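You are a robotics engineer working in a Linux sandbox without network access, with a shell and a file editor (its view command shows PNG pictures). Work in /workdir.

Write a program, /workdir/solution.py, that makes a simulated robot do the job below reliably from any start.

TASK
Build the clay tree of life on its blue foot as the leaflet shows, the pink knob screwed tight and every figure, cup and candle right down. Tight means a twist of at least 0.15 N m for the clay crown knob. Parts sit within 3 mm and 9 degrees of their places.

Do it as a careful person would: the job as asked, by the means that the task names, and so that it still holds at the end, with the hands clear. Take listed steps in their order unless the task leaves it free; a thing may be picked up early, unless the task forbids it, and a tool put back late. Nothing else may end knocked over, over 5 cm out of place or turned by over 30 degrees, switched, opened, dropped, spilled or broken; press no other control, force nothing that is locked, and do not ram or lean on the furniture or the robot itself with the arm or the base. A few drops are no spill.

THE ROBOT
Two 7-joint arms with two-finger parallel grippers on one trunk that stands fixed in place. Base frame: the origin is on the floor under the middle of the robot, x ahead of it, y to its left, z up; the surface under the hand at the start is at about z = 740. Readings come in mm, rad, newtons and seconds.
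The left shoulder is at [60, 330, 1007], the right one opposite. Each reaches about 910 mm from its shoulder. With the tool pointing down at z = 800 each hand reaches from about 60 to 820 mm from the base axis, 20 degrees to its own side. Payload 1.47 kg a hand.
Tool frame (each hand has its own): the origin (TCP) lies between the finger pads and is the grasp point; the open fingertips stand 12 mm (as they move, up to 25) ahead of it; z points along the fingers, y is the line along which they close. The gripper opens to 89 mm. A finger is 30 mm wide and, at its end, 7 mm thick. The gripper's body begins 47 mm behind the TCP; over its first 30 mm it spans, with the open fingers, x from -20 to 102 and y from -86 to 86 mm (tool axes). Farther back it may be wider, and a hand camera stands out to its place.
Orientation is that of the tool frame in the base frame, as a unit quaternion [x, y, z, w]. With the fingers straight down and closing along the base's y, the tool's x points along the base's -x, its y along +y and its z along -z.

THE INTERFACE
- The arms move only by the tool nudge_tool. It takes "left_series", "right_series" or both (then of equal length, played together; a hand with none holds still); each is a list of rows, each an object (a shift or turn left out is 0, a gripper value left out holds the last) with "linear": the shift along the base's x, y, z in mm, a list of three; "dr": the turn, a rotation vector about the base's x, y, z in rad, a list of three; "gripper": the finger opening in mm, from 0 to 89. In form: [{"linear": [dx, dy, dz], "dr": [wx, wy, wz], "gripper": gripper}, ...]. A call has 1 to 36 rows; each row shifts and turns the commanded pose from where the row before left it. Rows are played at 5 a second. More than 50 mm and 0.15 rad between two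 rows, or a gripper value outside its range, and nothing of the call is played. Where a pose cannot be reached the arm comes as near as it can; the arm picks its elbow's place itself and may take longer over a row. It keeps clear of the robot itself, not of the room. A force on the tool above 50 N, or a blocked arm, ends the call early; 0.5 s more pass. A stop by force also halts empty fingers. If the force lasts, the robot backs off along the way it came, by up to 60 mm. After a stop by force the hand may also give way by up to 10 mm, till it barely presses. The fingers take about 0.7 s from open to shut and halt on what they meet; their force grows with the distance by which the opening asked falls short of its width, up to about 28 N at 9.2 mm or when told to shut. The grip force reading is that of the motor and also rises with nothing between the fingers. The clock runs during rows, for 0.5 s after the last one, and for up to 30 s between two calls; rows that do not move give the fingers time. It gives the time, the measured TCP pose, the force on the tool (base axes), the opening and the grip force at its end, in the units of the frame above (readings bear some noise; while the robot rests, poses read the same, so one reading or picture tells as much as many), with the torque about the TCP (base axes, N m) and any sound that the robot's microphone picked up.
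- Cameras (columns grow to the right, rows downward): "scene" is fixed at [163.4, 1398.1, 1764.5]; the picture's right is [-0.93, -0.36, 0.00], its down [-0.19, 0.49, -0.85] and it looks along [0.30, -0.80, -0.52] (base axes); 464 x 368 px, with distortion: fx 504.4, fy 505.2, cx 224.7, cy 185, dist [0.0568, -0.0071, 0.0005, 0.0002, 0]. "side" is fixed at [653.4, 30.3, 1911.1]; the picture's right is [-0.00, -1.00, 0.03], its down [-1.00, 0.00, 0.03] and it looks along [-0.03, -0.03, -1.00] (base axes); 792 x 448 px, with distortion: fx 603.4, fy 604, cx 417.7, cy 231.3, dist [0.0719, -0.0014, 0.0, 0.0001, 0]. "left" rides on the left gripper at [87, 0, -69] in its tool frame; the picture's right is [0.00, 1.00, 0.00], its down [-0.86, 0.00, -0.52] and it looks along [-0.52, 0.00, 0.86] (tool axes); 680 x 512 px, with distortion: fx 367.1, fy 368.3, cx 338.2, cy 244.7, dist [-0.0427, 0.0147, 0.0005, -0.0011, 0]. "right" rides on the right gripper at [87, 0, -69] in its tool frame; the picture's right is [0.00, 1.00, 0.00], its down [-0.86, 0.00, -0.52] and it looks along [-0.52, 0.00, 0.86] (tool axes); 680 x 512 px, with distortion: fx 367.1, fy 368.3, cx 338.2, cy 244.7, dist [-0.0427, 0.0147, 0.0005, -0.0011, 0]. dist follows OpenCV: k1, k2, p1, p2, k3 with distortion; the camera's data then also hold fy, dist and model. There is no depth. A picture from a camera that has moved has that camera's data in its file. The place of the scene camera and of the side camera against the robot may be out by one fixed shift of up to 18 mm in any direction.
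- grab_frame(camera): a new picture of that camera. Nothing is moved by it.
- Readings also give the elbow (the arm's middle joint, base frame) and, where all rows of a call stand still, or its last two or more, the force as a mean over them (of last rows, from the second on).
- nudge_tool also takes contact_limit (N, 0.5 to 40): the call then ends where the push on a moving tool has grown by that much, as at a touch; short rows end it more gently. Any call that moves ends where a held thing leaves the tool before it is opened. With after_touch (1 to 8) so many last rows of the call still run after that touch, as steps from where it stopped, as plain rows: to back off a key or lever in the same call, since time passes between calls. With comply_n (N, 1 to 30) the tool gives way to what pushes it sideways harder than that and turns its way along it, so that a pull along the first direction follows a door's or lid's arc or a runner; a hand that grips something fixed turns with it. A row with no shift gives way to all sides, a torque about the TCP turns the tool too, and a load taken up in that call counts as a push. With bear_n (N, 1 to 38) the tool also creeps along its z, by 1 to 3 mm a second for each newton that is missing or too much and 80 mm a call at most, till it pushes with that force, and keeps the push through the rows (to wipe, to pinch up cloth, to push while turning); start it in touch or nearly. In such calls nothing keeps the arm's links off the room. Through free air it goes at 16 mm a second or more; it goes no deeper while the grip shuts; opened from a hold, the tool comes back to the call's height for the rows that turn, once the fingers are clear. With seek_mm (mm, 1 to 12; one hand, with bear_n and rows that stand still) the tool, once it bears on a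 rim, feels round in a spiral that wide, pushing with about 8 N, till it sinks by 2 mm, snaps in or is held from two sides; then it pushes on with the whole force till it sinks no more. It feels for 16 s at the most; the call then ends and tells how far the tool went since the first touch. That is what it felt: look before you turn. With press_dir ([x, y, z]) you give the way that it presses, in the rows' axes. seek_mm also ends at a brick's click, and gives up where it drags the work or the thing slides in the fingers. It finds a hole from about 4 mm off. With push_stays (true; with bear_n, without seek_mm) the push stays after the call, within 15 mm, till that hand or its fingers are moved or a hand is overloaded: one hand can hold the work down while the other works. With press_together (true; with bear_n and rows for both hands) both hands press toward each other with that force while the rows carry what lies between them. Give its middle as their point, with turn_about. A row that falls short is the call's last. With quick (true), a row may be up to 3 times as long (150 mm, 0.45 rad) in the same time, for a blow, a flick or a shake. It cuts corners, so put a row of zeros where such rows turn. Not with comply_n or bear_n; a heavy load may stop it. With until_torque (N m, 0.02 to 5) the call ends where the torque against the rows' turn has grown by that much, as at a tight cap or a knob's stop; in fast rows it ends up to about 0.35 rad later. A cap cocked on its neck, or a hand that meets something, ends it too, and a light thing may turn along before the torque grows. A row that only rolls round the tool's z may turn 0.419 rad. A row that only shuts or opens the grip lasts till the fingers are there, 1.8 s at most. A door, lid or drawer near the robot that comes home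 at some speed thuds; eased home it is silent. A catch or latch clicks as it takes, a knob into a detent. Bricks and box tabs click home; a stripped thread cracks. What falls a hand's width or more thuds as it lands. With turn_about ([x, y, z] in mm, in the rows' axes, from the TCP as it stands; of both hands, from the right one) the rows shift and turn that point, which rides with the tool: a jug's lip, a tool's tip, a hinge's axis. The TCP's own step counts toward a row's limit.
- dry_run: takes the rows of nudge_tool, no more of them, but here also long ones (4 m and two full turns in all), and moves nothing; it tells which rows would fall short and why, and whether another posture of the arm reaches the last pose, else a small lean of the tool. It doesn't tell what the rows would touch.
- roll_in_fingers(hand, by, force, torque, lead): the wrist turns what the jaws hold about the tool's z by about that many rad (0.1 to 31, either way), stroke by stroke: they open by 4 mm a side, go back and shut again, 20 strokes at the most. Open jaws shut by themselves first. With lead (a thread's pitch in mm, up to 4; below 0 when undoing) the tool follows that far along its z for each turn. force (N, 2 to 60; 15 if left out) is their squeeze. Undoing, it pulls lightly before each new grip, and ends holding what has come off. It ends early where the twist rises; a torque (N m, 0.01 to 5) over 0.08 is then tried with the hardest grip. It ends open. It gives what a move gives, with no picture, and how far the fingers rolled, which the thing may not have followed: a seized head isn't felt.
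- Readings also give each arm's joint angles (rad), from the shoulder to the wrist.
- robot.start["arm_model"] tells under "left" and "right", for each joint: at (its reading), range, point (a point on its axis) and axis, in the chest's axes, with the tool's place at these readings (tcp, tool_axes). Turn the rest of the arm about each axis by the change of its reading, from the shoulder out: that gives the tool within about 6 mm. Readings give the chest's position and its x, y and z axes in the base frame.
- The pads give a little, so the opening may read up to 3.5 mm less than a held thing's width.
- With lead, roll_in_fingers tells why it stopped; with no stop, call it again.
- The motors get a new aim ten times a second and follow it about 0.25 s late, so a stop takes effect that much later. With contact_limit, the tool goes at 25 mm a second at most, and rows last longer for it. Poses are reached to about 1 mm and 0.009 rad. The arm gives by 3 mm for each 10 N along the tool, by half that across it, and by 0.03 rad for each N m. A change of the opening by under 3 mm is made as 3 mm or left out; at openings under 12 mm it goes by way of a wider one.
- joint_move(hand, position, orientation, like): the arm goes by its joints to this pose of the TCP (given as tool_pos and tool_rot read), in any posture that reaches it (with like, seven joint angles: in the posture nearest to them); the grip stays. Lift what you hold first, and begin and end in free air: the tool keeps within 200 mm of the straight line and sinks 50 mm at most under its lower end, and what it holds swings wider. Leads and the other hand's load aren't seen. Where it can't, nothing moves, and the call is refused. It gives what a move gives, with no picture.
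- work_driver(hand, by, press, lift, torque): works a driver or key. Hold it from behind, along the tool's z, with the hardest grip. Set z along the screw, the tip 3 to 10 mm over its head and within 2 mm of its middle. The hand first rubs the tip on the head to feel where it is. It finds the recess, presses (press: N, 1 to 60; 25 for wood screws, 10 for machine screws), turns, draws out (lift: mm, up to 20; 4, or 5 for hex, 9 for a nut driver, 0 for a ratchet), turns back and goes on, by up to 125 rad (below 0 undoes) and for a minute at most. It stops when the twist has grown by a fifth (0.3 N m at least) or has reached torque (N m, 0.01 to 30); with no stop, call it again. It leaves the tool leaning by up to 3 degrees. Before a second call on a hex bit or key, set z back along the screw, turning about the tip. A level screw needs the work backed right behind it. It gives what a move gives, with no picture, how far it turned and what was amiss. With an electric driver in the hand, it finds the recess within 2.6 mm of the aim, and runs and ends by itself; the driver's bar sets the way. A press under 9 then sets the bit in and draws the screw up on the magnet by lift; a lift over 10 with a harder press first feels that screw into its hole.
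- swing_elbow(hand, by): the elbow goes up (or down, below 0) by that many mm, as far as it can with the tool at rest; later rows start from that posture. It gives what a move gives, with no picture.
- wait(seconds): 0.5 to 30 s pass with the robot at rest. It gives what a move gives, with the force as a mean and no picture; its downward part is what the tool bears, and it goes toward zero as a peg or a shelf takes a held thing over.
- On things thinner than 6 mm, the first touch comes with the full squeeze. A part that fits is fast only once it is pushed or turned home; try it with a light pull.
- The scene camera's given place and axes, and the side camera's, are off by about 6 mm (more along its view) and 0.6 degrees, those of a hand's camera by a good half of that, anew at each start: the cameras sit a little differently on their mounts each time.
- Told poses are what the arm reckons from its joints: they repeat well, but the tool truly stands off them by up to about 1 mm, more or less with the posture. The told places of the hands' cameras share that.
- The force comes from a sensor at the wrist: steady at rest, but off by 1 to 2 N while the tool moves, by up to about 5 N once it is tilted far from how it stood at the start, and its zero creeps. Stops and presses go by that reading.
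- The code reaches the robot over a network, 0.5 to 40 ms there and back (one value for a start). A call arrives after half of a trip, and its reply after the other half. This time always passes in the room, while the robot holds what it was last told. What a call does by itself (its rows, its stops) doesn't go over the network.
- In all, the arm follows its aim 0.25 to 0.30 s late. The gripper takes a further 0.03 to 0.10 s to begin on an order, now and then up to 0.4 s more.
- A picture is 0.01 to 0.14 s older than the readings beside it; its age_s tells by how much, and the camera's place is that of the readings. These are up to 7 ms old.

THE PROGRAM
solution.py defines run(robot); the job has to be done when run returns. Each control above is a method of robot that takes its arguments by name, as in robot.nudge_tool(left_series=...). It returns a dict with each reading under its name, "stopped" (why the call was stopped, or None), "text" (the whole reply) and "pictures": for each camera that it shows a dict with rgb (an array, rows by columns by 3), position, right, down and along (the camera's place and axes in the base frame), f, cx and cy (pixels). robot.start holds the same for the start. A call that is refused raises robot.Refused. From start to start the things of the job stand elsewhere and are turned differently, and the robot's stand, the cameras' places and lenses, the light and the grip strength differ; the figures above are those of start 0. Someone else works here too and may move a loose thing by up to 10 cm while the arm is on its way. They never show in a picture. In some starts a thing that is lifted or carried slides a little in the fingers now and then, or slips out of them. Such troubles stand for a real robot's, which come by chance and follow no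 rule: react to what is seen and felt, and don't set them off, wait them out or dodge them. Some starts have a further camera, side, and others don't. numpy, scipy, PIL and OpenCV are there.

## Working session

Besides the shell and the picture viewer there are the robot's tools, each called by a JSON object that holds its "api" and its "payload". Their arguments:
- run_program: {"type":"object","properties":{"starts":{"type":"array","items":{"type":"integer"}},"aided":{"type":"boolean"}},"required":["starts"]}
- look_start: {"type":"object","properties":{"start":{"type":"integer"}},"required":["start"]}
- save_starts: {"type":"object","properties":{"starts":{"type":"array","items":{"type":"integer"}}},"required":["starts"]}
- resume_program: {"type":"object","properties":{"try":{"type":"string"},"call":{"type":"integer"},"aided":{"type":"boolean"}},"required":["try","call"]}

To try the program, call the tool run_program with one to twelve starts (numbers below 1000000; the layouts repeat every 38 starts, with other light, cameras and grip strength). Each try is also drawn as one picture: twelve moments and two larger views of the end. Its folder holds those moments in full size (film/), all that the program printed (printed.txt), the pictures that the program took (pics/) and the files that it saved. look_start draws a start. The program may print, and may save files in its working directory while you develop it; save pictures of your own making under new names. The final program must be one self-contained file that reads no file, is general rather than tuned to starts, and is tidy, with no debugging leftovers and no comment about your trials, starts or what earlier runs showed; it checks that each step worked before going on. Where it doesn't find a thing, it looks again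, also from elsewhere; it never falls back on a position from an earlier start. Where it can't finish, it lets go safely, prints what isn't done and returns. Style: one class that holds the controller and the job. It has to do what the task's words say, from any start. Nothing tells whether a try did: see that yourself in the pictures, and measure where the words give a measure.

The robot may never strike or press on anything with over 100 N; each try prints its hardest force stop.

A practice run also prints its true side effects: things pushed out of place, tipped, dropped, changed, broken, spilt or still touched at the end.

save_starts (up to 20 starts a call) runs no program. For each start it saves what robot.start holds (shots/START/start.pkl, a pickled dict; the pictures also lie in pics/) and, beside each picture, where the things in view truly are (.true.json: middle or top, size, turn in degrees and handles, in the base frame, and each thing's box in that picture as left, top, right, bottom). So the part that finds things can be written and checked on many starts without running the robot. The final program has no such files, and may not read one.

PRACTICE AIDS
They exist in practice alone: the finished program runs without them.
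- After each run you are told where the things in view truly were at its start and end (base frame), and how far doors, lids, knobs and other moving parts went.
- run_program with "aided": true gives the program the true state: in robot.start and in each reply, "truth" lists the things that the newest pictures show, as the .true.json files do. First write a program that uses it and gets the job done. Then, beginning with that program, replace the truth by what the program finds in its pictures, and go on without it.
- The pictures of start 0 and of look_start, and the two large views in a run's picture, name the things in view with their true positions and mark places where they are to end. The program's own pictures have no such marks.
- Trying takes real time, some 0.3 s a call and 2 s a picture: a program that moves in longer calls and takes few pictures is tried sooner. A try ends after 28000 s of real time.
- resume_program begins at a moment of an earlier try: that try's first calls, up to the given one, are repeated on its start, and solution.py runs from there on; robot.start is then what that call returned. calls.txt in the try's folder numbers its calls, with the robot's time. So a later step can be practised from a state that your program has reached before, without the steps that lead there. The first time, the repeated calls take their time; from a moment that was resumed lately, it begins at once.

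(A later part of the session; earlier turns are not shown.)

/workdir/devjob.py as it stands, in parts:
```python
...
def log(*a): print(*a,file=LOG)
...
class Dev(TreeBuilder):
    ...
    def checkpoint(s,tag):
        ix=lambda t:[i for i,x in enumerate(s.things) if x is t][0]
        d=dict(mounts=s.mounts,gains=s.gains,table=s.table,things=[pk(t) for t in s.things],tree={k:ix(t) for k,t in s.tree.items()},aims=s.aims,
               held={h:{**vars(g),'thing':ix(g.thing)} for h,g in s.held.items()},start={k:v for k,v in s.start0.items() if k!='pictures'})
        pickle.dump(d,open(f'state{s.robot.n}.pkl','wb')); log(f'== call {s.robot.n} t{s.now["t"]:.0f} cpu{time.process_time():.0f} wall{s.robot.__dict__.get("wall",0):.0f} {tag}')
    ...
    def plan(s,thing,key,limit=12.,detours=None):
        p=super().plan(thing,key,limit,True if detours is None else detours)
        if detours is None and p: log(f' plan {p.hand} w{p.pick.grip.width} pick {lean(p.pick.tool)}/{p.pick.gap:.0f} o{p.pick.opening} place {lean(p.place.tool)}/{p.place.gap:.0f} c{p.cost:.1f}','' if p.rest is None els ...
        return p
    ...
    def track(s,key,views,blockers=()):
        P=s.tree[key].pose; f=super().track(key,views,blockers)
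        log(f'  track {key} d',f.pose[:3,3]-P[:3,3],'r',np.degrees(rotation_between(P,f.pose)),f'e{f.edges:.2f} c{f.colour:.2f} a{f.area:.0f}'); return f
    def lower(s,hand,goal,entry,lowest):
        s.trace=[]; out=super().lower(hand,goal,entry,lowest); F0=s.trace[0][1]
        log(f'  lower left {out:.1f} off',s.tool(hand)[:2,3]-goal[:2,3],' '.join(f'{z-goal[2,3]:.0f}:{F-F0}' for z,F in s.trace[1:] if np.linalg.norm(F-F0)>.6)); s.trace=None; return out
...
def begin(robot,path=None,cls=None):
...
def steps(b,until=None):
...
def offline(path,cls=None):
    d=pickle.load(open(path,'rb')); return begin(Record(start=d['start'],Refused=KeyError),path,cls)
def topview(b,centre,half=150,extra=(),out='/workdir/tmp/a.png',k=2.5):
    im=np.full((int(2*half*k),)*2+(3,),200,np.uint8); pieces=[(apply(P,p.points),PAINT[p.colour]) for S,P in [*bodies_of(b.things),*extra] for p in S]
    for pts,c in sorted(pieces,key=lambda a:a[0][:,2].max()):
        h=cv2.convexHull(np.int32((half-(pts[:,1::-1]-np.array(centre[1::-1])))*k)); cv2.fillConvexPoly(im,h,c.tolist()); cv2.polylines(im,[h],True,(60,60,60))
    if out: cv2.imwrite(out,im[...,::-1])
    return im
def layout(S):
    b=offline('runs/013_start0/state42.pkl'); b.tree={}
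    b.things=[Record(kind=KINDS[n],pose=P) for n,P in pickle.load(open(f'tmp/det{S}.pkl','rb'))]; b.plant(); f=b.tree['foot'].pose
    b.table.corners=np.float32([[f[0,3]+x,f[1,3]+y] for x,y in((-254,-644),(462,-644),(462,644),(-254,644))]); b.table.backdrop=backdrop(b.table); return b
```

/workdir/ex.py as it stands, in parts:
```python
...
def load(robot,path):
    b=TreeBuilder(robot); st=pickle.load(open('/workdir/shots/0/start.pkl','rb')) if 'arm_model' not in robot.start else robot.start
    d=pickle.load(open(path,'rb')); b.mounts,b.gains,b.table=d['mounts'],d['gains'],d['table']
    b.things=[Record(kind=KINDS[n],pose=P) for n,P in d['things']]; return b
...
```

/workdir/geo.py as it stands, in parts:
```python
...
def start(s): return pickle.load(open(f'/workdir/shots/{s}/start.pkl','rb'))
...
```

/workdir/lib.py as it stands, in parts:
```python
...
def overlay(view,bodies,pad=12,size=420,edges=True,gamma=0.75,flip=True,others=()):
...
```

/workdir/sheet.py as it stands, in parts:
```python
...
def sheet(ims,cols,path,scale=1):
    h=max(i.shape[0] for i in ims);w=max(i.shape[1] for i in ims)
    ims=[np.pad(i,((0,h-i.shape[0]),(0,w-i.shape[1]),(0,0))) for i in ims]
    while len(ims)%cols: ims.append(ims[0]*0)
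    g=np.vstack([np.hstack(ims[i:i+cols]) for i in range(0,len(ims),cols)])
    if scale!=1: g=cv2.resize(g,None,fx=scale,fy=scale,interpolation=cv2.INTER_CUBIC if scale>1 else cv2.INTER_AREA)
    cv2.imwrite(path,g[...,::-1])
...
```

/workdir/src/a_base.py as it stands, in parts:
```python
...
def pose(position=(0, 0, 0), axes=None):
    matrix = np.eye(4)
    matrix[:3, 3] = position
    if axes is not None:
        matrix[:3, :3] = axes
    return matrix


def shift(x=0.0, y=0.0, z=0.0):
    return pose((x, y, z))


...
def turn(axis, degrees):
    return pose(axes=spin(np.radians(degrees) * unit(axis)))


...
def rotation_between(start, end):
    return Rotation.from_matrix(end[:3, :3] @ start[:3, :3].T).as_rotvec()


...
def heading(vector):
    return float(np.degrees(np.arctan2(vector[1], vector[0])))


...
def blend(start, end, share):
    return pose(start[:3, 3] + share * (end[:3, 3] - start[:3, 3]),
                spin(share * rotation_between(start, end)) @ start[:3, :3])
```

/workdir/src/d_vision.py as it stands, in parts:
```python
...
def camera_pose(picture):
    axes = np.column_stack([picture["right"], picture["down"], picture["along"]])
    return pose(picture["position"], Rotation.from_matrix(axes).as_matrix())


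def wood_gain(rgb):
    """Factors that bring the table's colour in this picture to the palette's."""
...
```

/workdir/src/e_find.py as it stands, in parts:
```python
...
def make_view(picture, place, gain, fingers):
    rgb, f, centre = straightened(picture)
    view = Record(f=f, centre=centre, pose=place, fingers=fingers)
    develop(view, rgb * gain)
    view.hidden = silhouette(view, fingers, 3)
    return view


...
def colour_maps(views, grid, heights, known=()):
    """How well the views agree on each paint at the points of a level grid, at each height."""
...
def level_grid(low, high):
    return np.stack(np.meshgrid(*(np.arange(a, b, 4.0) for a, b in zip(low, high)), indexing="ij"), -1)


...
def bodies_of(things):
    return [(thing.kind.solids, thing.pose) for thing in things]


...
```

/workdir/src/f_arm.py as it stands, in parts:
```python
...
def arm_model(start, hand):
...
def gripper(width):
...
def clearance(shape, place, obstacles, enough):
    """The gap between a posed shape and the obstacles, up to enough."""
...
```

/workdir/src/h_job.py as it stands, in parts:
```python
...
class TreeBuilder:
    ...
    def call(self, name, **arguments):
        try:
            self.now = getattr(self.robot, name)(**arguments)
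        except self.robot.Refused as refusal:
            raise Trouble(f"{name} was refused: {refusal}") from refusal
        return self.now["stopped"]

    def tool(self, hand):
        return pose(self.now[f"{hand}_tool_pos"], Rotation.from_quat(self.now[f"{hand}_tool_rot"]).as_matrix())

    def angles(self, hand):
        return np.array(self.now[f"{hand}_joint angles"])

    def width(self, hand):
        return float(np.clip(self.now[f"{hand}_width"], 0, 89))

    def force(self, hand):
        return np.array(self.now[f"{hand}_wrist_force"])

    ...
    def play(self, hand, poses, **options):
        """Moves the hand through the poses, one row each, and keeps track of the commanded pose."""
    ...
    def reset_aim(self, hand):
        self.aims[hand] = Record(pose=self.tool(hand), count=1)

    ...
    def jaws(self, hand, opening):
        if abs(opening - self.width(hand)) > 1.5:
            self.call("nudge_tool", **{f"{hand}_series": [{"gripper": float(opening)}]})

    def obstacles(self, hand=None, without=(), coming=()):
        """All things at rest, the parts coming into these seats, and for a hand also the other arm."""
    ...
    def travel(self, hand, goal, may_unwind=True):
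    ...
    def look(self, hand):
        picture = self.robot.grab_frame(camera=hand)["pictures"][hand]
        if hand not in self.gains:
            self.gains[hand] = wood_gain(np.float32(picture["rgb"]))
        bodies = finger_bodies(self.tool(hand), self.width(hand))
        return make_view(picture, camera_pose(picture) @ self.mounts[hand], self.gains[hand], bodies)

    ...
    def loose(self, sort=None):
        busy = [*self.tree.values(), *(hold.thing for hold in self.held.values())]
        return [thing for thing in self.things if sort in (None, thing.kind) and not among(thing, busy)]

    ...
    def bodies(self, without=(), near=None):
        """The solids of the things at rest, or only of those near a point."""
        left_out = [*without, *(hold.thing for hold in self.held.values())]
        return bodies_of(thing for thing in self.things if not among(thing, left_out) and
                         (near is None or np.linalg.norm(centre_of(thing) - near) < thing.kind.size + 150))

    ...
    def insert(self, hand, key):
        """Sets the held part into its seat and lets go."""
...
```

```bash
cd /workdir && ./L 017 | cut -c1-700
```

```text
/workdir/runs/017_start0
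== call 553 t822 cpu1 wall0 knob
 choose right [ 524.6 -509.3  739.9] tilt 0
 examine d [-0.3 -0.2  0. ] rot0 e0.87 c0.91 n2
 plan right w22 pick -0/10 o47 place 0/9 c0.7 
 picked w 21.9 F [ 0.  -0.3 -0.9]
  hold n1 d [-1.2 -0.3 -1.1] r [ 0.1 -1.7 -0.1] e0.98 c0.93 True
  track foot d [1.5 0.7 0. ] r [-0.  -0.   0.3] e0.86 c0.64 a8043
  hold n1 d [0.5 0.1 0.5] r [ 0.2  0.2 -0.8] e0.96 c0.57 True
  track foot d [-0.3  0.1  0. ] r [-0. -0. -0.] e0.77 c0.54 a8114
  lower left 6.3 off [ 0.1 -0.1] 12:[-1.  -0.6  1.5] 11:[-2.3 -1.2  3.6] 7:[0.5 0.9 0.3] 6:[1.4 1.1 2.1] 6:[-0.7  0.   5.2]
bears [ 0.1 -0.1  6.3] F [-0.7  0.1  4.5] T [-0.03, 0.06, -0.02] w 21.9 q7 -0.07 None
   [582] roll_in_fingers 
t: 930.6
left_tool_pos: [330.8, 519.5, 1040.1]
left_tool_rot: [1.0, -0.001, 0.002, 0.0]
left_wrist_force: [0.5, 0.3, 0.4]
left_mean force: [0.49, 0.34, 0.37]
left_torque: [-0.03, 0.06, -0.01]
left_wid {'stopped': None, 't': 930.6, 'fingers rolled': 18.675, 'strokes': 7}
.02, -0.01, -0.02]
right_width: 32.8
right_gripper_force: 0.0
right_joint angles: [0.607, 0.599, -0.33, 1.33, 0.183, 1.225, 2.751]
right_elbow: [238.8, -225.8, 1221.0]
chest position: [0.0, 0.1, 1006.9]
chest axes: [[1.0, 0.0, 0.0], [0.0, 1.0, 0.0], [0.0, 0.0, 1.0]]
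fingers rolled: 18.675
strokes: 7
roll [-1.6 -1.3  3.8] F [-0.1 -0.3 -0.3] T [0.02, -0.01, -0.02] w 32.8 q7 2.75 None
seen [-0.1 -0.2  2.7]
  track foot d [-0.4 -0.6  0. ] r [-0.   0.   0.1] e0.77 c0.65 a8056
  track narrow bough d [-0.7 -0.2  0.1] r [-0.2 -0.1 -0.3] e0.78 c0.28 a2822
== call 583 t931 cpu3 wall117 rolled
   [584] roll_in_fingers 
t: 982.3
left_tool_pos: [330.8, 519.5, 1040.1]
left_tool_rot: [1.0, -0.001, 0.002, 0.0]
left_wrist_force: [0.7, 0.0, 0.2]
left_mean force: [0.69, -0.05, 0.21]
left_torque: [0.02, 0.1, -0.01]
left_widt {'stopped': None, 't': 982.3, 'fingers rolled': 12.008, 'strokes': 5}
0.02, 0.0, -0.03]
right_width: 32.8
right_gripper_force: 0.1
right_joint angles: [0.546, 0.593, -0.243, 1.328, 0.131, 1.22, 2.217]
right_elbow: [243.1, -233.8, 1222.1]
chest position: [0.0, 0.1, 1006.9]
chest axes: [[1.0, 0.0, 0.0], [0.0, 1.0, 0.0], [0.0, 0.0, 1.0]]
fingers rolled: 12.008
strokes: 5
roll [-1.6 -0.4  1.8] F [ 0.  -0.1 -0.3] T [0.02, 0.0, -0.03] w 32.8 q7 2.22 None
seen [-0.1 -0.3  0.5]
  track foot d [ 0.2 -0.   0. ] r [ 0.  -0.  -0.1] e0.76 c0.62 a7107
  track narrow bough d [-0.1 -0.2  0. ] r [-0.2 -0.1 -0.2] e0.73 c0.05 a2685
== call 585 t982 cpu3 wall186 rolled
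   [586] STOP roll_in_fingers: the twist at the wrist rose to the torque asked for
   [586] roll_in_fingers 
t: 1016.0
left_tool_pos: [330.8, 519.5, 1040.1]
left_tool_rot: [1.0, -0.001, 0.002, 0.0]
left_wrist_force: [0.4, -0.1, 0.5]
left_mean force: [0.5, -0.06, 0.54]
left_torque: [0.04, 0.06, 0.0]
left_widt {'stopped': 'the twist at the wrist rose to the torque asked for', 't': 1016.0, 'fingers rolled': 5.917, 'strokes': 4}

right_joint angles: [0.496, 0.599, -0.164, 1.312, 0.068, 1.234, 1.74]
right_elbow: [247.0, -238.8, 1220.1]
chest position: [0.0, 0.1, 1006.9]
chest axes: [[1.0, 0.0, 0.0], [0.0, 1.0, 0.0], [0.0, 0.0, 1.0]]
fingers rolled: 5.917
strokes: 4
stopped: the twist at the wrist rose to the torque asked for
roll [-1.6 -0.9  0.4] F [-0.1 -0.3 -0.6] T [0.04, -0.02, -0.04] w 33.7 q7 1.74 the twist at the wrist rose to the torque asked for
seen [-0.4 -0.2 -0.6]
  track foot d [-0.3  0.3 -0. ] r [-0.  -0.   0.2] e0.75 c0.56 a7957
  track narrow bough d [-0.3  0.   0. ] r [0. 0. 0.] e0.73 c-0.06 a3085
== call 587 t1016 cpu4 wall233 rolled
Traceback (most recent call last):
  File "/workdir/devjob.py", line 80, in steps
    b.checkpoint(key); b.install(key)
                       ~~~~~~~~~^^^^^
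  File "/workdir/src/h_job.py", line 545, in install
    self.insert(plan.hand, key)
    ~~~~~~~~~~~^^^^^^^^^^^^^^^^
  File "/workdir/src/h_job.py", line 509, in insert
    self.screw(hand, use)
    ~~~~~~~~~~^^^^^^^^^^^
  File "solution.py", line 13, in screw
    raise Trouble('end')
lib.Trouble: end
```

```bash
cd /workdir
cat > solution.py <<'EOF'
import sys; sys.path.insert(0,'/workdir')
from devjob import *
class K(Dev):
    def screw(s,hand,use):
        def st(tag): log(tag,s.tool(hand)[:3,3]-use.tool[:3,3],'yaw %.1f'%np.degrees(rotation_between(use.tool,s.tool(hand))[2]),'F',s.force(hand),'T',np.round(s.now[hand+'_torque'],3).tolist(),'w',s.width(hand),'q7 %.2f'%s.angles(hand)[6],s.now['stopped'])
        s.lower(hand,use.tool,12,-3); st('bears')
        for k in range(5):
            if s.call('roll_in_fingers',hand=hand,by=18,force=20,torque=0.06,lead=1.2): break
        st('roll'); s.reset_aim(hand)
        s.travel(hand,use.tool) if 0 else None
        roll=heading(use.tool[:3,:3].T@s.tool(hand)[:3,0])%360
        s.play(hand,[blend(s.tool(hand)@turn(Z,-roll),use.tool,k/12)@turn(Z,roll*(1-k/12)) for k in range(1,13)]); st('back')
        v=s.look(hand); s.track('narrow bough',[v]); s.checkpoint('snug')
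        s.jaws(hand,0); st('grip')
        P=s.aims[hand].pose
        s.play(hand,[P]*5,bear_n=10); st('bear')
        for k in range(14):
            P=s.aims[hand].pose; s.play(hand,[P@turn(Z,a) for a in (1,2,3)],bear_n=10); 
            ts=[s.now[hand+'_torque'][2]]
            for j in range(3): s.call('wait',seconds=0.5); ts.append(s.now[hand+'_torque'][2])
            st(f'turn {ts}')
            if abs(np.mean(ts))>0.25: break
        s.jaws(hand,47); st('open')
        v=s.look(hand); s.track('narrow bough',[v]); s.track('wide bough',[v]); s.checkpoint('tight')
def run(robot):
    b=begin(robot,'/workdir/runs/015_start0/state553.pkl',K); steps(b)
EOF
```

```text
(no output)
```

{"api": "resume_program", "payload": {"try": "runs/015_start0", "call": 553}}

```text
start 0: the program ran to its end; ended at 1198 s after 171 calls; force stops 0; side effects: none; picture: runs/018_start0/film.png
truly, at the start (base frame, mm): short trunk bead middle [469.0, -371.0, 751.0], turned 129.0 degrees; wide clay bough middle [458.0, -130.0, 765.0], turned -101.0 degrees; tall trunk bead middle [450.0, -448.0, 762.0], turned -148.0 degrees; narrow clay bough middle [507.0, 252.0, 764.0], turned -96.0 degrees; clay marigold middle [770.0, 72.0, 759.0], turned 63.0 degrees; clay candle cup middle [749.0, -212.0, 754.0], turned 79.0 degrees; long candle middle [764.0, -271.0, 783.0], turned -116.0 degrees; clay marigold middle [541.0, -92.0, 759.0], turned 0.0 degrees; clay candle cup middle [675.0, -289.0, 767.0], turned -116.0 degrees; long candle middle [739.0, -321.0, 783.0], turned -116.0 degrees; clay marigold middle [463.0, 159.0, 751.0], turned -104.0 degrees; clay candle cup middle [650.0, -339.0, 767.0], turned -116.0 degrees; short candle middle [715.0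, -371.0, 773.0], turned -116.0 degrees; clay marigold middle [595.0, 345.0, 759.0], turned -107.0 degrees; clay candle cup middle [625.0, -389.0, 767.0], turned -116.0 degrees; short candle middle [690.0, -421.0, 773.0], turned -116.0 degrees
truly, at the end (base frame, mm): short trunk bead middle [651.0, -99.0, 787.0], turned -92.0 degrees; wide clay bough middle [650.0, -100.0, 823.0], turned -91.0 degrees; tall trunk bead middle [650.0, -100.0, 844.0], turned -108.0 degrees; narrow clay bough middle [650.0, -100.0, 890.0], turned -91.0 degrees; clay marigold middle [689.0, -139.0, 782.0], turned 119.0 degrees; clay candle cup middle [749.0, -212.0, 754.0], turned 79.0 degrees; long candle middle [764.0, -271.0, 783.0], turned -117.0 degrees; clay marigold middle [690.0, -61.0, 782.0], turned -90.0 degrees; long candle middle [739.0, -321.0, 783.0], turned -117.0 degrees; clay marigold middle [611.0, -138.0, 782.0], turned -120.0 degrees; clay candle cup middle [648.0, -245.0, 853.0], turned 113.0 degrees; short candle middle [714.0, -371.0, 773.0], turned -117.0 degrees; clay marigold middle [612.0, -61.0, 782.0], turned -120.0 degrees; clay candle cup middle [652.0, 45.0, 853.0], turned -149.0 degrees; short candle middle [689.0, -421.0, 773.0], turned -116.0 degrees; clay bird middle [651.0, -3.0, 847.0], turned -99.0 degrees
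```

```bash
cd /workdir && ./L 018 | cut -c1-260
```

```text
/workdir/runs/018_start0
== call 553 t822 cpu1 wall0 knob
 choose right [ 524.6 -509.3  739.9] tilt 0
 examine d [-0.4 -0.2  0.2] rot0 e0.87 c0.88 n2
 plan right w22 pick -0/10 o47 place 0/9 c0.7 
 picked w 21.6 F [-0.2 -0.2 -0.8]
  hold n1 d [-0.3 -0.6 -0.3] r [ 1.3 -0.9 -1.4] e0.98 c0.91 True
  track foot d [1.2 0.1 0. ] r [-0.  -0.   0.3] e0.87 c0.60 a8209
  hold n1 d [0.2 0.3 0.1] r [-0.3  0.8  0.1] e0.89 c0.79 True
  track foot d [-1.1  0.3  0. ] r [-0.   0.   0.1] e0.70 c0.51 a8195
  lower left 5.7 off [ 0.6 -0.2] 6:[-0.8 -0.7  3.1] 6:[-1.8 -1.3  5.7]
bears [ 0.6 -0.2  5.7] yaw 0.2 F [-1.9 -1.4  5.1] T [-0.03, 0.12, -0.03] w 21.6 q7 -1.05 None
   [583] roll_in_fingers 
   [584] roll_in_fingers 
   [585] STOP roll_in_fingers: the twist at the wrist rose to the torque asked for
   [585] roll_in_fingers 
roll [ 1.1 -1.8 -0.6] yaw -132.9 F [-0.1 -0.5 -0.3] T [0.07, -0.01, -0.03] w 32.8 q7 1.14 the twist at the wrist rose to the torque asked for
back [-0.5 -0.6  0.7] yaw 0.1 F [-0.2 -0.4 -0.4] T [0.05, -0.03, -0.02] w 32.8 q7 -1.06 None
  track foot d [-0.3 -0.3  0. ] r [-0.  -0.   0.3] e0.75 c0.47 a7643
  track narrow bough d [-0.4 -0.6  0.1] r [-0.2  0.  -0.5] e0.69 c-0.01 a2899
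== call 587 t1026 cpu3 wall291 snug
grip [ 0.4 -0.6  0.9] yaw -0.1 F [ 2.6  0.2 -0.5] T [0.04, -0.02, -0.03] w 21.9 q7 -1.06 None
bear [ 0.4 -0.6  0.9] yaw -0.1 F [-1.6 -1.5 10.8] T [-0.03, 0.22, -0.04] w 21.9 q7 -1.06 None
turn [0.09, 0.07, 0.04, 0.03] [ 0.5 -0.5  0.6] yaw -2.6 F [-1.2 -0.9  9.2] T [-0.05, 0.15, 0.03] w 21.9 q7 -1.01 None
turn [0.04, 0.03, 0.0, -0.01] [ 0.3 -0.3  0.4] yaw -6.0 F [-1.5 -1.4  9.4] T [-0.03, 0.12, -0.01] w 21.6 q7 -0.96 None
turn [0.0, -0.01, -0.04, -0.05] [ 0.4 -0.1  0.1] yaw -8.7 F [-1.1 -1.4  9.2] T [0.01, 0.12, -0.05] w 21.6 q7 -0.91 None
turn [0.08, 0.06, 0.04, 0.02] [ 0.5 -0.1 -0.1] yaw -12.0 F [-2.  -1.5 10.6] T [0.02, 0.12, 0.02] w 21.2 q7 -0.86 None
turn [0.15, 0.09, 0.07, 0.04] [ 0.9 -0.1 -0.3] yaw -15.0 F [-1.3 -1.1  9.2] T [0.08, 0.13, 0.04] w 21.2 q7 -0.81 None
turn [0.12, 0.09, 0.1, 0.07] [ 1.  -0.2 -0.4] yaw -17.8 F [-1.  -1.3  9.1] T [-0.04, 0.13, 0.07] w 20.7 q7 -0.77 None
turn [0.17, 0.11, 0.09, 0.08] [ 1.1 -0.1 -0.5] yaw -20.8 F [-1.8 -1.8  9.2] T [0.01, 0.05, 0.08] w 21.2 q7 -0.72 None
turn [0.19, 0.17, 0.13, 0.12] [ 1.1 -0.1 -0.6] yaw -23.8 F [-1.  -1.3  9.2] T [0.05, 0.11, 0.12] w 21.2 q7 -0.67 None
turn [0.16, 0.15, 0.12, 0.08] [ 1.2 -0.1 -0.6] yaw -26.8 F [-1.2 -1.1  9.1] T [-0.02, 0.07, 0.08] w 21.2 q7 -0.62 None
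turn [0.26, 0.22, 0.15, 0.14] [ 1.3 -0.1 -0.6] yaw -29.6 F [-1.  -1.5  9.2] T [0.06, 0.14, 0.14] w 21.2 q7 -0.57 None
turn [0.33, 0.26, 0.19, 0.18] [ 1.3 -0.2 -0.6] yaw -32.7 F [ 0.9 -0.1  9.8] T [-0.02, 0.07, 0.18] w 21.2 q7 -0.52 None
turn [0.36, 0.3, 0.22, 0.19] [ 1.4  0.  -0.7] yaw -35.6 F [ 1.3 -0.6  9.5] T [0.04, 0.12, 0.19] w 21.2 q7 -0.47 None
open [ 1.4  0.  -0.7] yaw -35.6 F [ 0.  -0.5 -0.8] T [0.08, 0.01, -0.02] w 47.3 q7 -0.47 None
  track foot d [0.1 0.1 0. ] r [-0.   0.   0.3] e0.72 c0.44 a7525
  track narrow bough d [0.  0.2 0. ] r [ 0.1 -0.  -0.9] e0.74 c0.03 a2713
  track foot d [-0. -0. -0.] r [-0.   0.   0.4] e0.72 c0.44 a7469
  track wide bough d [ 0.4 -0.1 -0. ] r [-0.   0.  -0.7] e0.90 c0.61 a2800
== call 639 t1081 cpu4 wall440 tight
  track foot d [0.1 0.3 0. ] r [0.  0.  0.2] e0.82 c0.55 a7525
 seated d [ 0.2 -0.2 -0.5] rot0.4 e0.92 c0.84
== call 641 t1083 cpu4 wall442 lower left cup
 choose right [ 650.6 -339.2  761.9] tilt 0
 examine d [-0.2 -0.1  0.4] rot0 e0.84 c0.76 n2
 plan right w25 pick -0/10 o47 place -0/9 c0.5 
 picked w 23.6 F [ 0.1 -0.3 -0.7]
  hold n1 d [-0.3  0.1 -0.2] r [-1.8  0.2  2.1] e0.70 c0.15 True
  track foot d [ 0.4  1.5 -0. ] r [-0.   0.  -1.6] e0.68 c0.10 a7014
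  track wide bough d [0.5 1.1 0. ] r [ 0.1 -0.1 -0.3] e0.91 c0.66 a1664
  hold n1 d [ 0.1 -0.3  0.1] r [ 1.3 -0.9  0.5] e0.83 c0.56 True
  track foot d [ 0.1  0.  -0. ] r [-0.   0.  -0.3] e0.68 c0.14 a6128
  track wide bough d [-0.2 -0.6  0. ] r [-0.2  0.   0.2] e0.89 c0.51 a1298
  lower left 1.6 off [ 0.2 -0.2] 12:[ 0.4 -0.7  1.1] 9:[ 0.4 -0.9 -0.1] 8:[ 0.2 -0.5  0.3] 2:[-0.2 -0.3  0.6] 2:[-1.4 -0.5  3.4]
  track foot d [ 0.8 -0.6 -0. ] r [-0.   0.   0.6] e0.59 c0.30 a5766
  track wide bough d [ 0.6 -0.   0. ] r [-0.1 -0.  -0. ] e0.74 c0.23 a1241
 seated d [-0.4  0.1  1.4] rot0.3 e1.00 c0.66
== call 674 t1126 cpu6 wall487 lower right cup
 choose right [ 625.7 -389.3  761.9] tilt 0
 examine d [-0.8  0.4  0.5] rot0 e0.98 c0.74 n2
 plan right w25 pick 20/10 o47 place 20/10 c1.3 
 picked w 24.0 F [ 0.3  0.5 -0.2]
  hold n1 d [-0.4  0.2 -0.4] r [-1.7 -1.8  4.5] e0.44 c-0.53 False
  track foot d [-1.  -1.1 -0. ] r [ 0.  0. -0.] e0.60 c0.19 a5727
  track wide bough d [-0.7 -0.5 -0. ] r [-0.  -0.  -0.2] e0.87 c0.42 a1224
  hold n1 d [-0.7 -0.3 -0.7] r [ 0.2 -0.5 -1.2] e0.62 c-0.62 True
  hold n2 d [-0.7  0.1  1. ] r [ 0.9  3.7 -1.7] e0.70 c-0.15 True
  track foot d [ 0.1  0.  -0. ] r [ 0.   0.  -0.3] e0.60 c0.27 a4897
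  track wide bough d [0.1 0.3 0. ] r [ 0.2 -0.   0. ] e0.88 c0.52 a1729
  lower left 1.1 off [-0.2 -0.2] 1:[-0.2  0.1  2.1] 1:[-0.7 -0.5  4.8]
  track foot d [-0.3  0.7 -0. ] r [ 0.  0. -0.] e0.61 c0.08 a5782
  track wide bough d [0.  0.4 0. ] r [-0.   0.   0.1] e0.85 c0.16 a1487
 seated d [-0.2 -0.3  1.4] rot0.1 e0.92 c0.37
== call 713 t1175 cpu8 wall535 upper left cup
 choose right [ 675.4 -289.   761.9] tilt 0
 examine d [-0.7 -0.1  0.7] rot0 e0.91 c0.35 n2
 plan right w25 pick 10/6 o42 place 10/10 c1.7 
   [724] joint_move 
ll last):
  File "/workdir/devjob.py", line 80, in steps
    b.checkpoint(key); b.install(key)
                       ~~~~~~~~~^^^^^
  File "/workdir/src/h_job.py", line 543, in install
    self.pick(plan.hand, thing, plan.pick, views)
    ~~~~~~~~~^^^^^^^^^^^^^^^^^^^^^^^^^^^^^^^^^^^^
  File "/workdir/devjob.py", line 45, in pick
    super().pick(hand,thing,use,views); log(' picked w',s.width(hand),'F',s.force(hand))
    ~~~~~~~~~~~~^^^^^^^^^^^^^^^^^^^^^^
  File "/workdir/src/h_job.py", line 380, in pick
    self.travel(hand, pose(HOVER * way) @ use.tool)
    ~~~~~~~~~~~^^^^^^^^^^^^^^^^^^^^^^^^^^^^^^^^^^^^
  File "/workdir/src/h_job.py", line 148, in travel
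    return self.travel(hand, goal, False)
           ~~~~~~~~~~~^^^^^^^^^^^^^^^^^^^
  File "/workdir/src/h_job.py", line 146, in travel
    raise Trouble(f"no free way for the {hand} hand")
lib.Trouble: no free way for the right hand
```

```bash
cd /workdir
cat > t16.py <<'EOF'
from devjob import *
b=offline('runs/018_start0/state713.pkl')
t=[t for t in b.loose(KINDS['cup']) if abs(t.pose[1,3]+289)<5][0]
p=b.plan(t,'upper left cup')
u=p.pick; print(u.tool)
ob=b.obstacles()
for h in range(0,200,15): print(h, clearance(gripper(u.opening),shift(z=h)@u.tool,ob,25), clearance(gripper(u.opening),pose(-h*u.tool[:3,2])@u.tool,ob,25))
topview(b,t.pose[:3,3],200,[(gripper(u.opening).solids[:6],u.tool)])
EOF
OMP_NUM_THREADS=1 python3 t16.py
```

```text
 plan right w25 pick 10/7 o42 place 10/10 c1.6 
[[  -0.6    0.8   -0.1  671.5]
 [   0.8    0.6    0.1 -283.5]
 [   0.2    0.    -1.   798.2]
 [   0.     0.     0.     1. ]]
0 3.6871662 3.6871662
15 7.904125 8.655507
30 11.573126 16.372381
45 13.484732 20.671501
60 12.175457 20.671501
75 10.400539 21.430002
90 14.365885 25
105 19.569887 25
120 25 25
135 25 25
150 25 25
165 25 25
180 25 25
195 25 25
```

View /workdir/tmp/a.png

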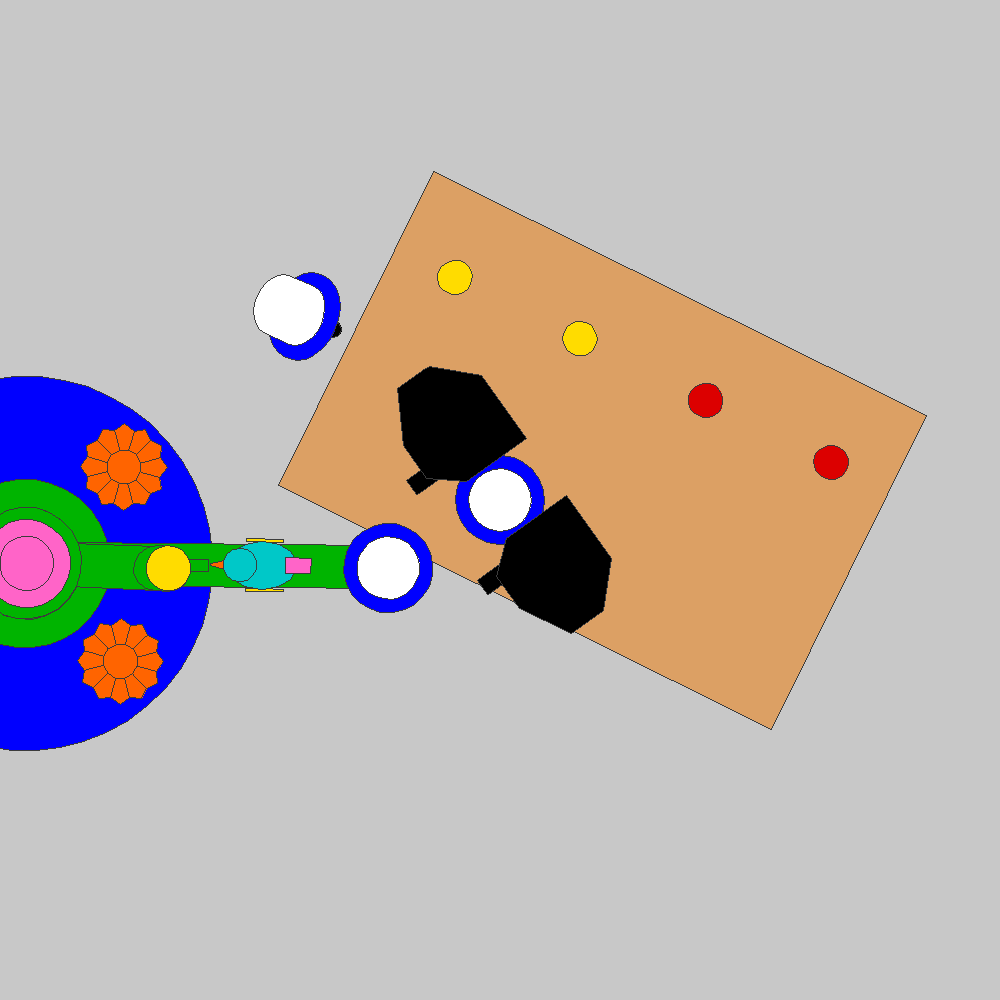

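```bash
cd /workdir && for r in 013 014 015; do ./L $r | grep -n -A14 "bird$" | cut -c1-200; done | head -120; ls runs/018_start0/film runs/018_start0/pics | head -60
```

```text
81:== call 316 t500 cpu101 wall447 STOP before left bird
2:== call 316 t500 cpu1 wall0 left bird
3- choose left [449.2  79.9 747.7] tilt 81
4- examine d [ 0.2  0.1 -0. ] rot1 e0.78 c0.66 n2
5- plan left w40 pick -1/4 o52 place 80/9 c5.5 
6-   [331] joint_move 
7- picked w 35.5 F [ 0.4 -0.1  0.4]
8-  hold n1 d [-0.2 -2.3 -0.3] r [-1.7  1.2 -3.1] e0.61 c0.53 True
9-  track foot d [-0.3 -0.1 -0. ] r [0.  0.  0.2] e0.98 c0.84 a216
10-  track wide bough d [-0.   0.5 -0. ] r [ 0.1 -0.2  0.2] e0.95 c0.92 a1510
11-  hold n1 d [-0.   0.2 -0. ] r [ 0.4 -0.3  0.2] e0.50 c0.39 True
12-  hold n2 d [-0.3 -0.3  0.4] r [ 0.2 -0.1  0.8] e0.55 c0.37 True
13-  track foot d [0.6 0.6 0. ] r [ 0.  -0.   0.3] e0.58 c0.58 a3285
14-  track wide bough d [0.4 0.4 0.1] r [-0.   0.1 -0.3] e0.84 c0.82 a2699
15-  lower left -1.9 off [ 0.6 -0.5] -2:[ 0.2 -0.7  2. ] -2:[-0.2 -0.1  4.5]
16-  track foot d [-0.8 -1.  -0. ] r [0. 0. 0.] e0.88 c0.50 a865
--
19:== call 366 t570 cpu5 wall62 right bird
20- choose left [669.9 322.3 747.8] tilt 81
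21-   [372] joint_move 
22- examine d [0.3 1.1 0.5] rot1 e0.73 c0.56 n2
23-Traceback (most recent call last):
24-  File "/workdir/devjob.py", line 80, in steps
25-    b.checkpoint(key); b.install(key)
26-                       ~~~~~~~~~^^^^^
27-  File "/workdir/src/h_job.py", line 531, in install
28-    raise Trouble(f"the {thing.kind.name} can't be gripped where it lies")
29-lib.Trouble: the bird can't be gripped where it lies
30-
2:== call 366 t570 cpu1 wall0 right bird
3- choose left [669.9 322.3 747.8] tilt 81
4-   [371] joint_move 
5- examine d [0.2 1.2 0.1] rot1 e0.75 c0.58 n2
6- plan left w40 pick -20/3 o52 place 60/10 c7.6 
7- picked w 35.5 F [ 0.5  0.  -0.1]
8-  hold n1 d [-0.2 -2.3 -0.3] r [-0.3 -0.2 -0.3] e0.57 c0.66 True
9-  track foot d [ 0.2  0.9 -0. ] r [-0.   0.  -0.2] e0.75 c0.25 a8666
10-  track wide bough d [-0.1  0.4 -0. ] r [ 0.  -0.1 -0.2] e0.90 c0.38 a4239
11-  hold n1 d [ 0.1 -0.1  0.1] r [ 0.4 -0.   0.4] e0.58 c0.68 True
12-  hold n2 d [-1.2 -0.6  0.5] r [-0.8  0.3 -0.8] e0.68 c0.73 True
13-  track foot d [ 0.2 -0.4 -0. ] r [ 0.   0.  -0.1] e0.78 c0.33 a6677
14-  track wide bough d [ 0.2 -0.  -0. ] r [-0.1 -0.1  0. ] e0.86 c0.40 a3585
15-  lower left -3.3 off [0.5 0.5] -1:[0.1 0.6 1.3] -3:[0.3 0.3 2.4] -3:[0.  0.6 5. ]
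16:== call 411 t634 cpu7 wall65 right bird
17- choose right [649.7  -4.6 835.8] tilt 0
18-   [416] joint_move 
19- examine d [ 0.6 -0.8  0.4] rot1 e0.73 c0.62 n2
20- plan right w40 pick 20/10 o52 place 20/8 c1.4 
21-   [427] joint_move 
22- picked w 35.2 F [ 0.   1.  -0.2]
23-  hold n1 d [0.2 1.4 0.2] r [ 8.4 -0.4 -6.1] e0.48 c0.01 True
24-  track foot d [0.2 0.6 0. ] r [0.  0.  0.1] e0.83 c0.45 a9603
25-  track wide bough d [ 0.3 -0.3 -0. ] r [-0.   0.2  0.2] e0.92 c0.75 a4660
26-  hold n1 d [ 0.   0.1 -0. ] r [-1.   0.6 -0.7] e0.35 c-0.07 False
27-  hold n2 d [ 0.2 -0.  -0.1] r [-0.2  0.3  1. ] e0.50 c0.18 True
28-  track foot d [-0.3 -0.3 -0.1] r [0.  0.  0.3] e0.76 c0.48 a8219
29-  track wide bough d [-0.2 -0.2 -0.5] r [-0.1  0.1  0. ] e0.92 c0.77 a5557
30-   [448] joint_move 
runs/018_start0/film:
00_822s.png
01_865s.png
02_865s.png
03_934s.png
04_1000s.png
05_1000s.png
06_1053s.png
07_1053s.png
08_1113s.png
09_1171s.png
10_1171s.png
11_1198s.png

runs/018_start0/pics:
603_right.json
603_right.png
607_right.json
607_right.png
610_right.json
610_right.png
614_right.json
614_right.png
621_right.json
621_right.png
624_right.json
624_right.png
640_right.json
640_right.png
693_right.json
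693_right.png
695_right.json
695_right.png
699_right.json
699_right.png
702_right.json
702_right.png
706_right.json
706_right.png
714_right.json
714_right.png
717_right.json
717_right.png
729_right.json
729_right.png
733_right.json
733_right.png
736_right.json
736_right.png
740_right.json
740_right.png
747_right.json
747_right.png
750_right.json
750_right.png
753_left.json
753_left.png
769_right.json
769_right.png
773_right.json
```

```bash
cd /workdir && ./L 015 | sed -n 30,40p | cut -c1-200; cat > t17.py <<'EOF'
from devjob import *
import json
from PIL import Image
b=offline('runs/018_start0/state713.pkl')
for k in('left bird','right bird'): print(k,b.tree[k].pose[:3,3],heading(b.tree[k].pose[:3,0]))
ims=[]
for n in ('603_right','621_right','714_right','733_right'):
    j=json.load(open(f'runs/018_start0/pics/{n}.json')); j['rgb']=np.array(Image.open(f'runs/018_start0/pics/{n}.png').convert('RGB'))
    v=make_view(j,camera_pose(j)@b.mounts['right'],b.gains['right'],[])
    for k in('left bird','right bird'):
        t=b.tree[k]; f=fit(t.kind,t.pose,[v],(.5,.5,.5,1,1,15),b.bodies([t]),(6,4,3,2,2))
        if f.area>50:
            print(n,k,round(heading(f.pose[:3,0]),1),f'e{f.edges:.2f} a{f.area:.0f}'); ims.append(lab(overlay(v,bodies_of([f]),pad=10,size=330,flip=False),n+k))
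sheet(ims,4,'tmp/a.png')
EOF
OMP_NUM_THREADS=1 python3 t17.py
```

```text
   [448] joint_move 
  lower left -1.8 off [0.7 0.5] 11:[0.5 0.  0.5] 1:[0.1 0.4 0.8] -1:[0.3 0.6 1.3] -2:[0.4 0.  3.2]
  track foot d [-0.2  0.2 -0. ] r [0.  0.  0.3] e0.80 c0.41 a9378
  track wide bough d [-0.5  0.2 -0. ] r [ 0.   0.1 -0.1] e0.94 c0.71 a4667
 seated d [-0.2 -0.4  1.2] rot2.3 e0.85 c0.64
== call 464 t712 cpu10 wall150 tall bead
 choose right [ 450.3 -448.2  739.9] tilt 0
 examine d [-0.6  0.1  0.1] rot0 e0.72 c0.83 n2
 plan right w41 pick -20/8 o53 place -20/5 c1.1 
 picked w 41.1 F [ 0.1  0.6 -0.5]
  hold n1 d [-0.6  0.2 -0.6] r [0.6 3.  2.8] e0.61 c0.79 True
left bird [ 649.2 -193.8  835. ] 89.11673964348984
right bird [650.8  -4.8 836.4] -88.340776708675
621_right left bird 93.7 e0.67 a399
621_right right bird -88.3 e0.00 a191
714_right left bird 92.1 e0.15 a583
714_right right bird -88.3 e0.00 a64
```

View /workdir/tmp/a.png

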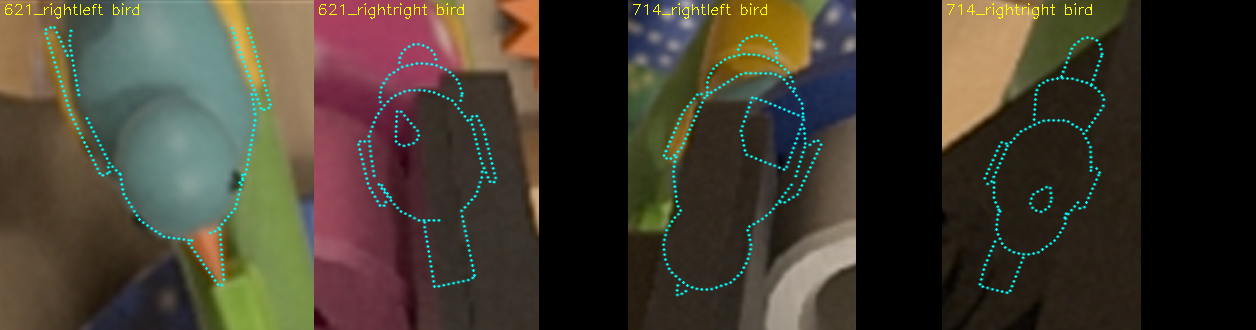

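```bash
cd /workdir && cat > t17.py <<'EOF'
from devjob import *
import json
from PIL import Image
b=offline('runs/018_start0/state713.pkl')
ims=[]
fs=sorted(glob.glob('runs/018_start0/pics/*.json'))+sorted(glob.glob('runs/015_start0/pics/*.json'))[-22:]
for k in('right bird','left bird'):
  vs=[]
  for n in fs:
    j=json.load(open(n))
    hand='left' if 'left' in n else 'right' if 'right' in n else None
    if not hand: continue
    j['rgb']=np.array(Image.open(n[:-4]+'png').convert('RGB'))
    v=make_view(j,camera_pose(j)@b.mounts[hand],b.gains[hand],[])
    t=b.tree[k]; f=fit(t.kind,t.pose,[v],(1,1,.5,1,1,15),[],(9,6,4,3,2,2))
    if f.area>300 and f.colour>0.5 and f.edges>0.6:
        print(n[5:],k,round(heading(f.pose[:3,0]),1),f'e{f.edges:.2f} a{f.area:.0f}'); vs.append(v)
        if k=='right bird': ims.append(lab(overlay(v,bodies_of([f]),pad=10,size=300,flip=False),n[-14:-5]))
  f=fit(t.kind,t.pose,vs,(1,1,.5,3,3,15),[],(9,6,4,3,2,2)); print(k,f.pose[:3,3],heading(f.pose[:3,0]),f.pose[:3,2]*57)
sheet(ims[:8],4,'tmp/a.png')
EOF
OMP_NUM_THREADS=1 python3 t17.py
```

```text
018_start0/pics/624_right.json right bird -97.6 e0.63 a329
018_start0/pics/693_right.json right bird -98.9 e0.66 a588
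018_start0/pics/695_right.json right bird -98.8 e0.70 a523
018_start0/pics/753_left.json right bird -98.2 e0.70 a761
015_start0/pics/509_right.json right bird -87.6 e0.75 a588
right bird [650.   -5.2 836.1] -98.67193633959127 [ 1.1 -0.3 57. ]
018_start0/pics/621_right.json left bird 94.5 e0.73 a399
left bird [ 650.2 -194.   835. ] 94.9255634899456 [ 1.  -0.2 57. ]
```

View /workdir/tmp/a.png

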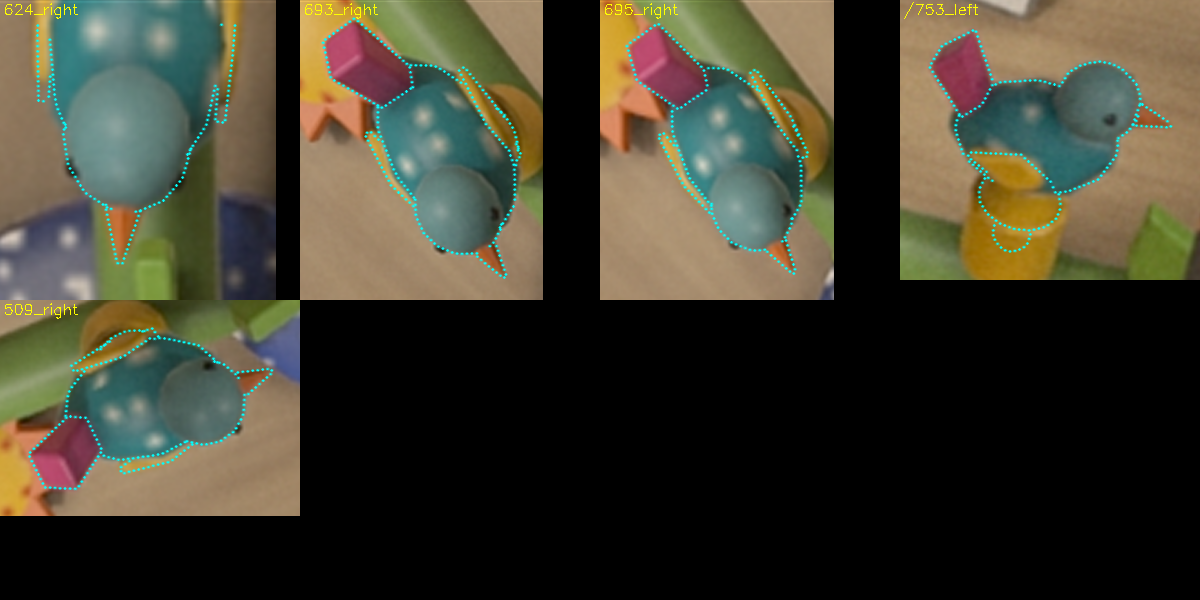

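```bash
cd /workdir && cat t15.py; cat > t18.py <<'EOF'
from devjob import *
for S in range(38):
    st=pickle.load(open(f'shots/{S}/start.pkl','rb')); p=st['pictures']['scene']
    v=make_view(p,camera_pose(p),wood_gain(np.float32(p['rgb'])),[])
    g=level_grid((350,-400),(900,400)); m=colour_maps([v],g,[760])[0][...,COLOURS.index('blue')]
    m=cv2.GaussianBlur(m,(0,0),10); c=g[np.unravel_index(m.argmax(),m.shape)]
    sh=[arm_model(st,h).shoulder for h in HANDS]
    ex=''
    if os.path.exists(f'tmp/det{S}.pkl'): ex=[P[:2,3] for n,P in pickle.load(open(f'tmp/det{S}.pkl','rb')) if n=='foot']
    print(S,c,round(m.max(),2),round(min(np.linalg.norm(c-s[:2]) for s in sh)),round(sh[0][2]),ex,end=' | ' if S%2==0 else '\n')
EOF
OMP_NUM_THREADS=1 python3 t18.py
```

```text
# kinematic rehearsal of the whole plan on surveyed layouts
from devjob import *
import devjob
for S in map(int,sys.argv[1:]):
    b=offline('runs/013_start0/state42.pkl'); b.tree={}
    b.things=[Record(kind=KINDS[n],pose=P) for n,P in pickle.load(open(f'tmp/det{S}.pkl','rb'))]; b.plant(); f=b.tree['foot'].pose
    b.table.corners=np.float32([[f[0,3]+x,f[1,3]+y] for x,y in((-254,-644),(462,-644),(462,644),(-254,644))]); b.table.backdrop=backdrop(b.table)
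    devjob.log=lambda *a:None; out=[]
    def note(key,t,p,t0):
        if not p or p.cost>4.8 or p.rest is not None or time.time()-t0>12: out.append(f"{key}[t{angle(t.pose[:3,2],Z):.0f}] "+(f"{p.hand[0]} w{p.pick.grip.width} {lean(p.pick.tool)}/{p.pick.gap:.0f} {lean(p.place.tool)}/{p.place.gap:.0f} c{p.cost:.1f}"+('' if p.rest is None else ' REST') if p else 'NONE')+f" {time.time()-t0:.0f}s")
    for key in SEATS:
        if key=='wide bough':
            for t in b.loose():
                x,y=apply(inverse(f),centre_of(t))[:2]; keys=[k for k in SEATS if SEATS[k].kind is t.kind]
                if keys and keys[-1]!=key and abs(x)<230 and abs(y)<100:
                    t0=time.time(); p=b.plan(t,keys[-1])
                    if not p or p.rest is not None: note('CLEAR '+t.kind.name,t,p,t0); t.pose=p.rest if p else t.pose
        for k in range(4):
            t0=time.time(); t,h=b.choose(key); p=b.plan(t,key); note(key,t,p,t0)
            if p and p.rest is not None: t.pose=p.rest; continue
            if p and difference(t.kind,p.place.place,b.seat_pose(key))>5: t.pose=p.place.place; out.append('TURN'); continue
            break
        t.pose=b.seat_pose(key); b.tree[key]=t
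    print(S,' | '.join(out),flush=True)
0 [650. -40.] 0.38 657 1007 [array([ 650., -100.])] | 1 [546. -20.] 0.33 577 1007 
2 [ 526. -152.] 0.36 499 1007 [array([ 499.9, -100. ])] | 3 [ 626. -196.] 0.39 582 1007 
4 [ 538. -128.] 0.36 519 1007  | 5 [582.  24.] 0.41 605 1007 
6 [550. -64.] 0.38 558 1007  | 7 [ 670. -140.] 0.4 639 1007 
8 [590. 140.] 0.35 563 1007 [array([600.5,  99.7])] | 9 [638.  76.] 0.37 631 1007 [array([651.1,  49.9])]
10 [538.  76.] 0.4 541 1007  | 11 [554. -96.] 0.37 547 1007 
12 [622. -24.] 0.36 640 1007 [array([600.3, -50.5])] | 13 [650. -16.] 0.38 668 1007 
14 [634. -52.] 0.35 638 1007 [array([ 650.3, -100.2])] | 15 [550.  68.] 0.42 556 1007 
16 [622.   0.] 0.34 652 1007  | 17 [558.  -8.] 0.37 593 1007 
18 [542. 180.] 0.41 505 1007  | 19 [534. -92.] 0.34 531 1007 
20 [498.  -8.] 0.35 544 1007 [array([500.5,  -0. ])] | 21 [666.  -8.] 0.37 686 1007 [array([649.9, -49.6])]
22 [586.  72.] 0.35 586 1007  | 23 [646. -32.] 0.37 658 1007 
24 [590. -32.] 0.38 608 1007  | 25 [514.  36.] 0.35 541 1007 
26 [630.  64.] 0.24 629 1007  | 27 [ 562. -132.] 0.4 540 1007 
28 [ 594. -188.] 0.36 553 1007 [array([ 599.1, -150. ])] | 29 [542. -68.] 0.39 549 1007 
30 [614. -80.] 0.35 608 1007 [array([ 600.5, -100.7])] | 31 [514. 152.] 0.35 488 1007 [array([500.4,  99.8])]
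32 [590.  28.] 0.36 610 1007  | 33 [586.  40.] 0.35 601 1007 
34 [ 538. -200.] 0.39 496 1007  | 35 [442. -20.] 0.39 492 1007 [array([450.6, -50.8])]
36 [514. -52.] 0.21 532 1007  | 37 [654.  36.] 0.39 663 1007 
```

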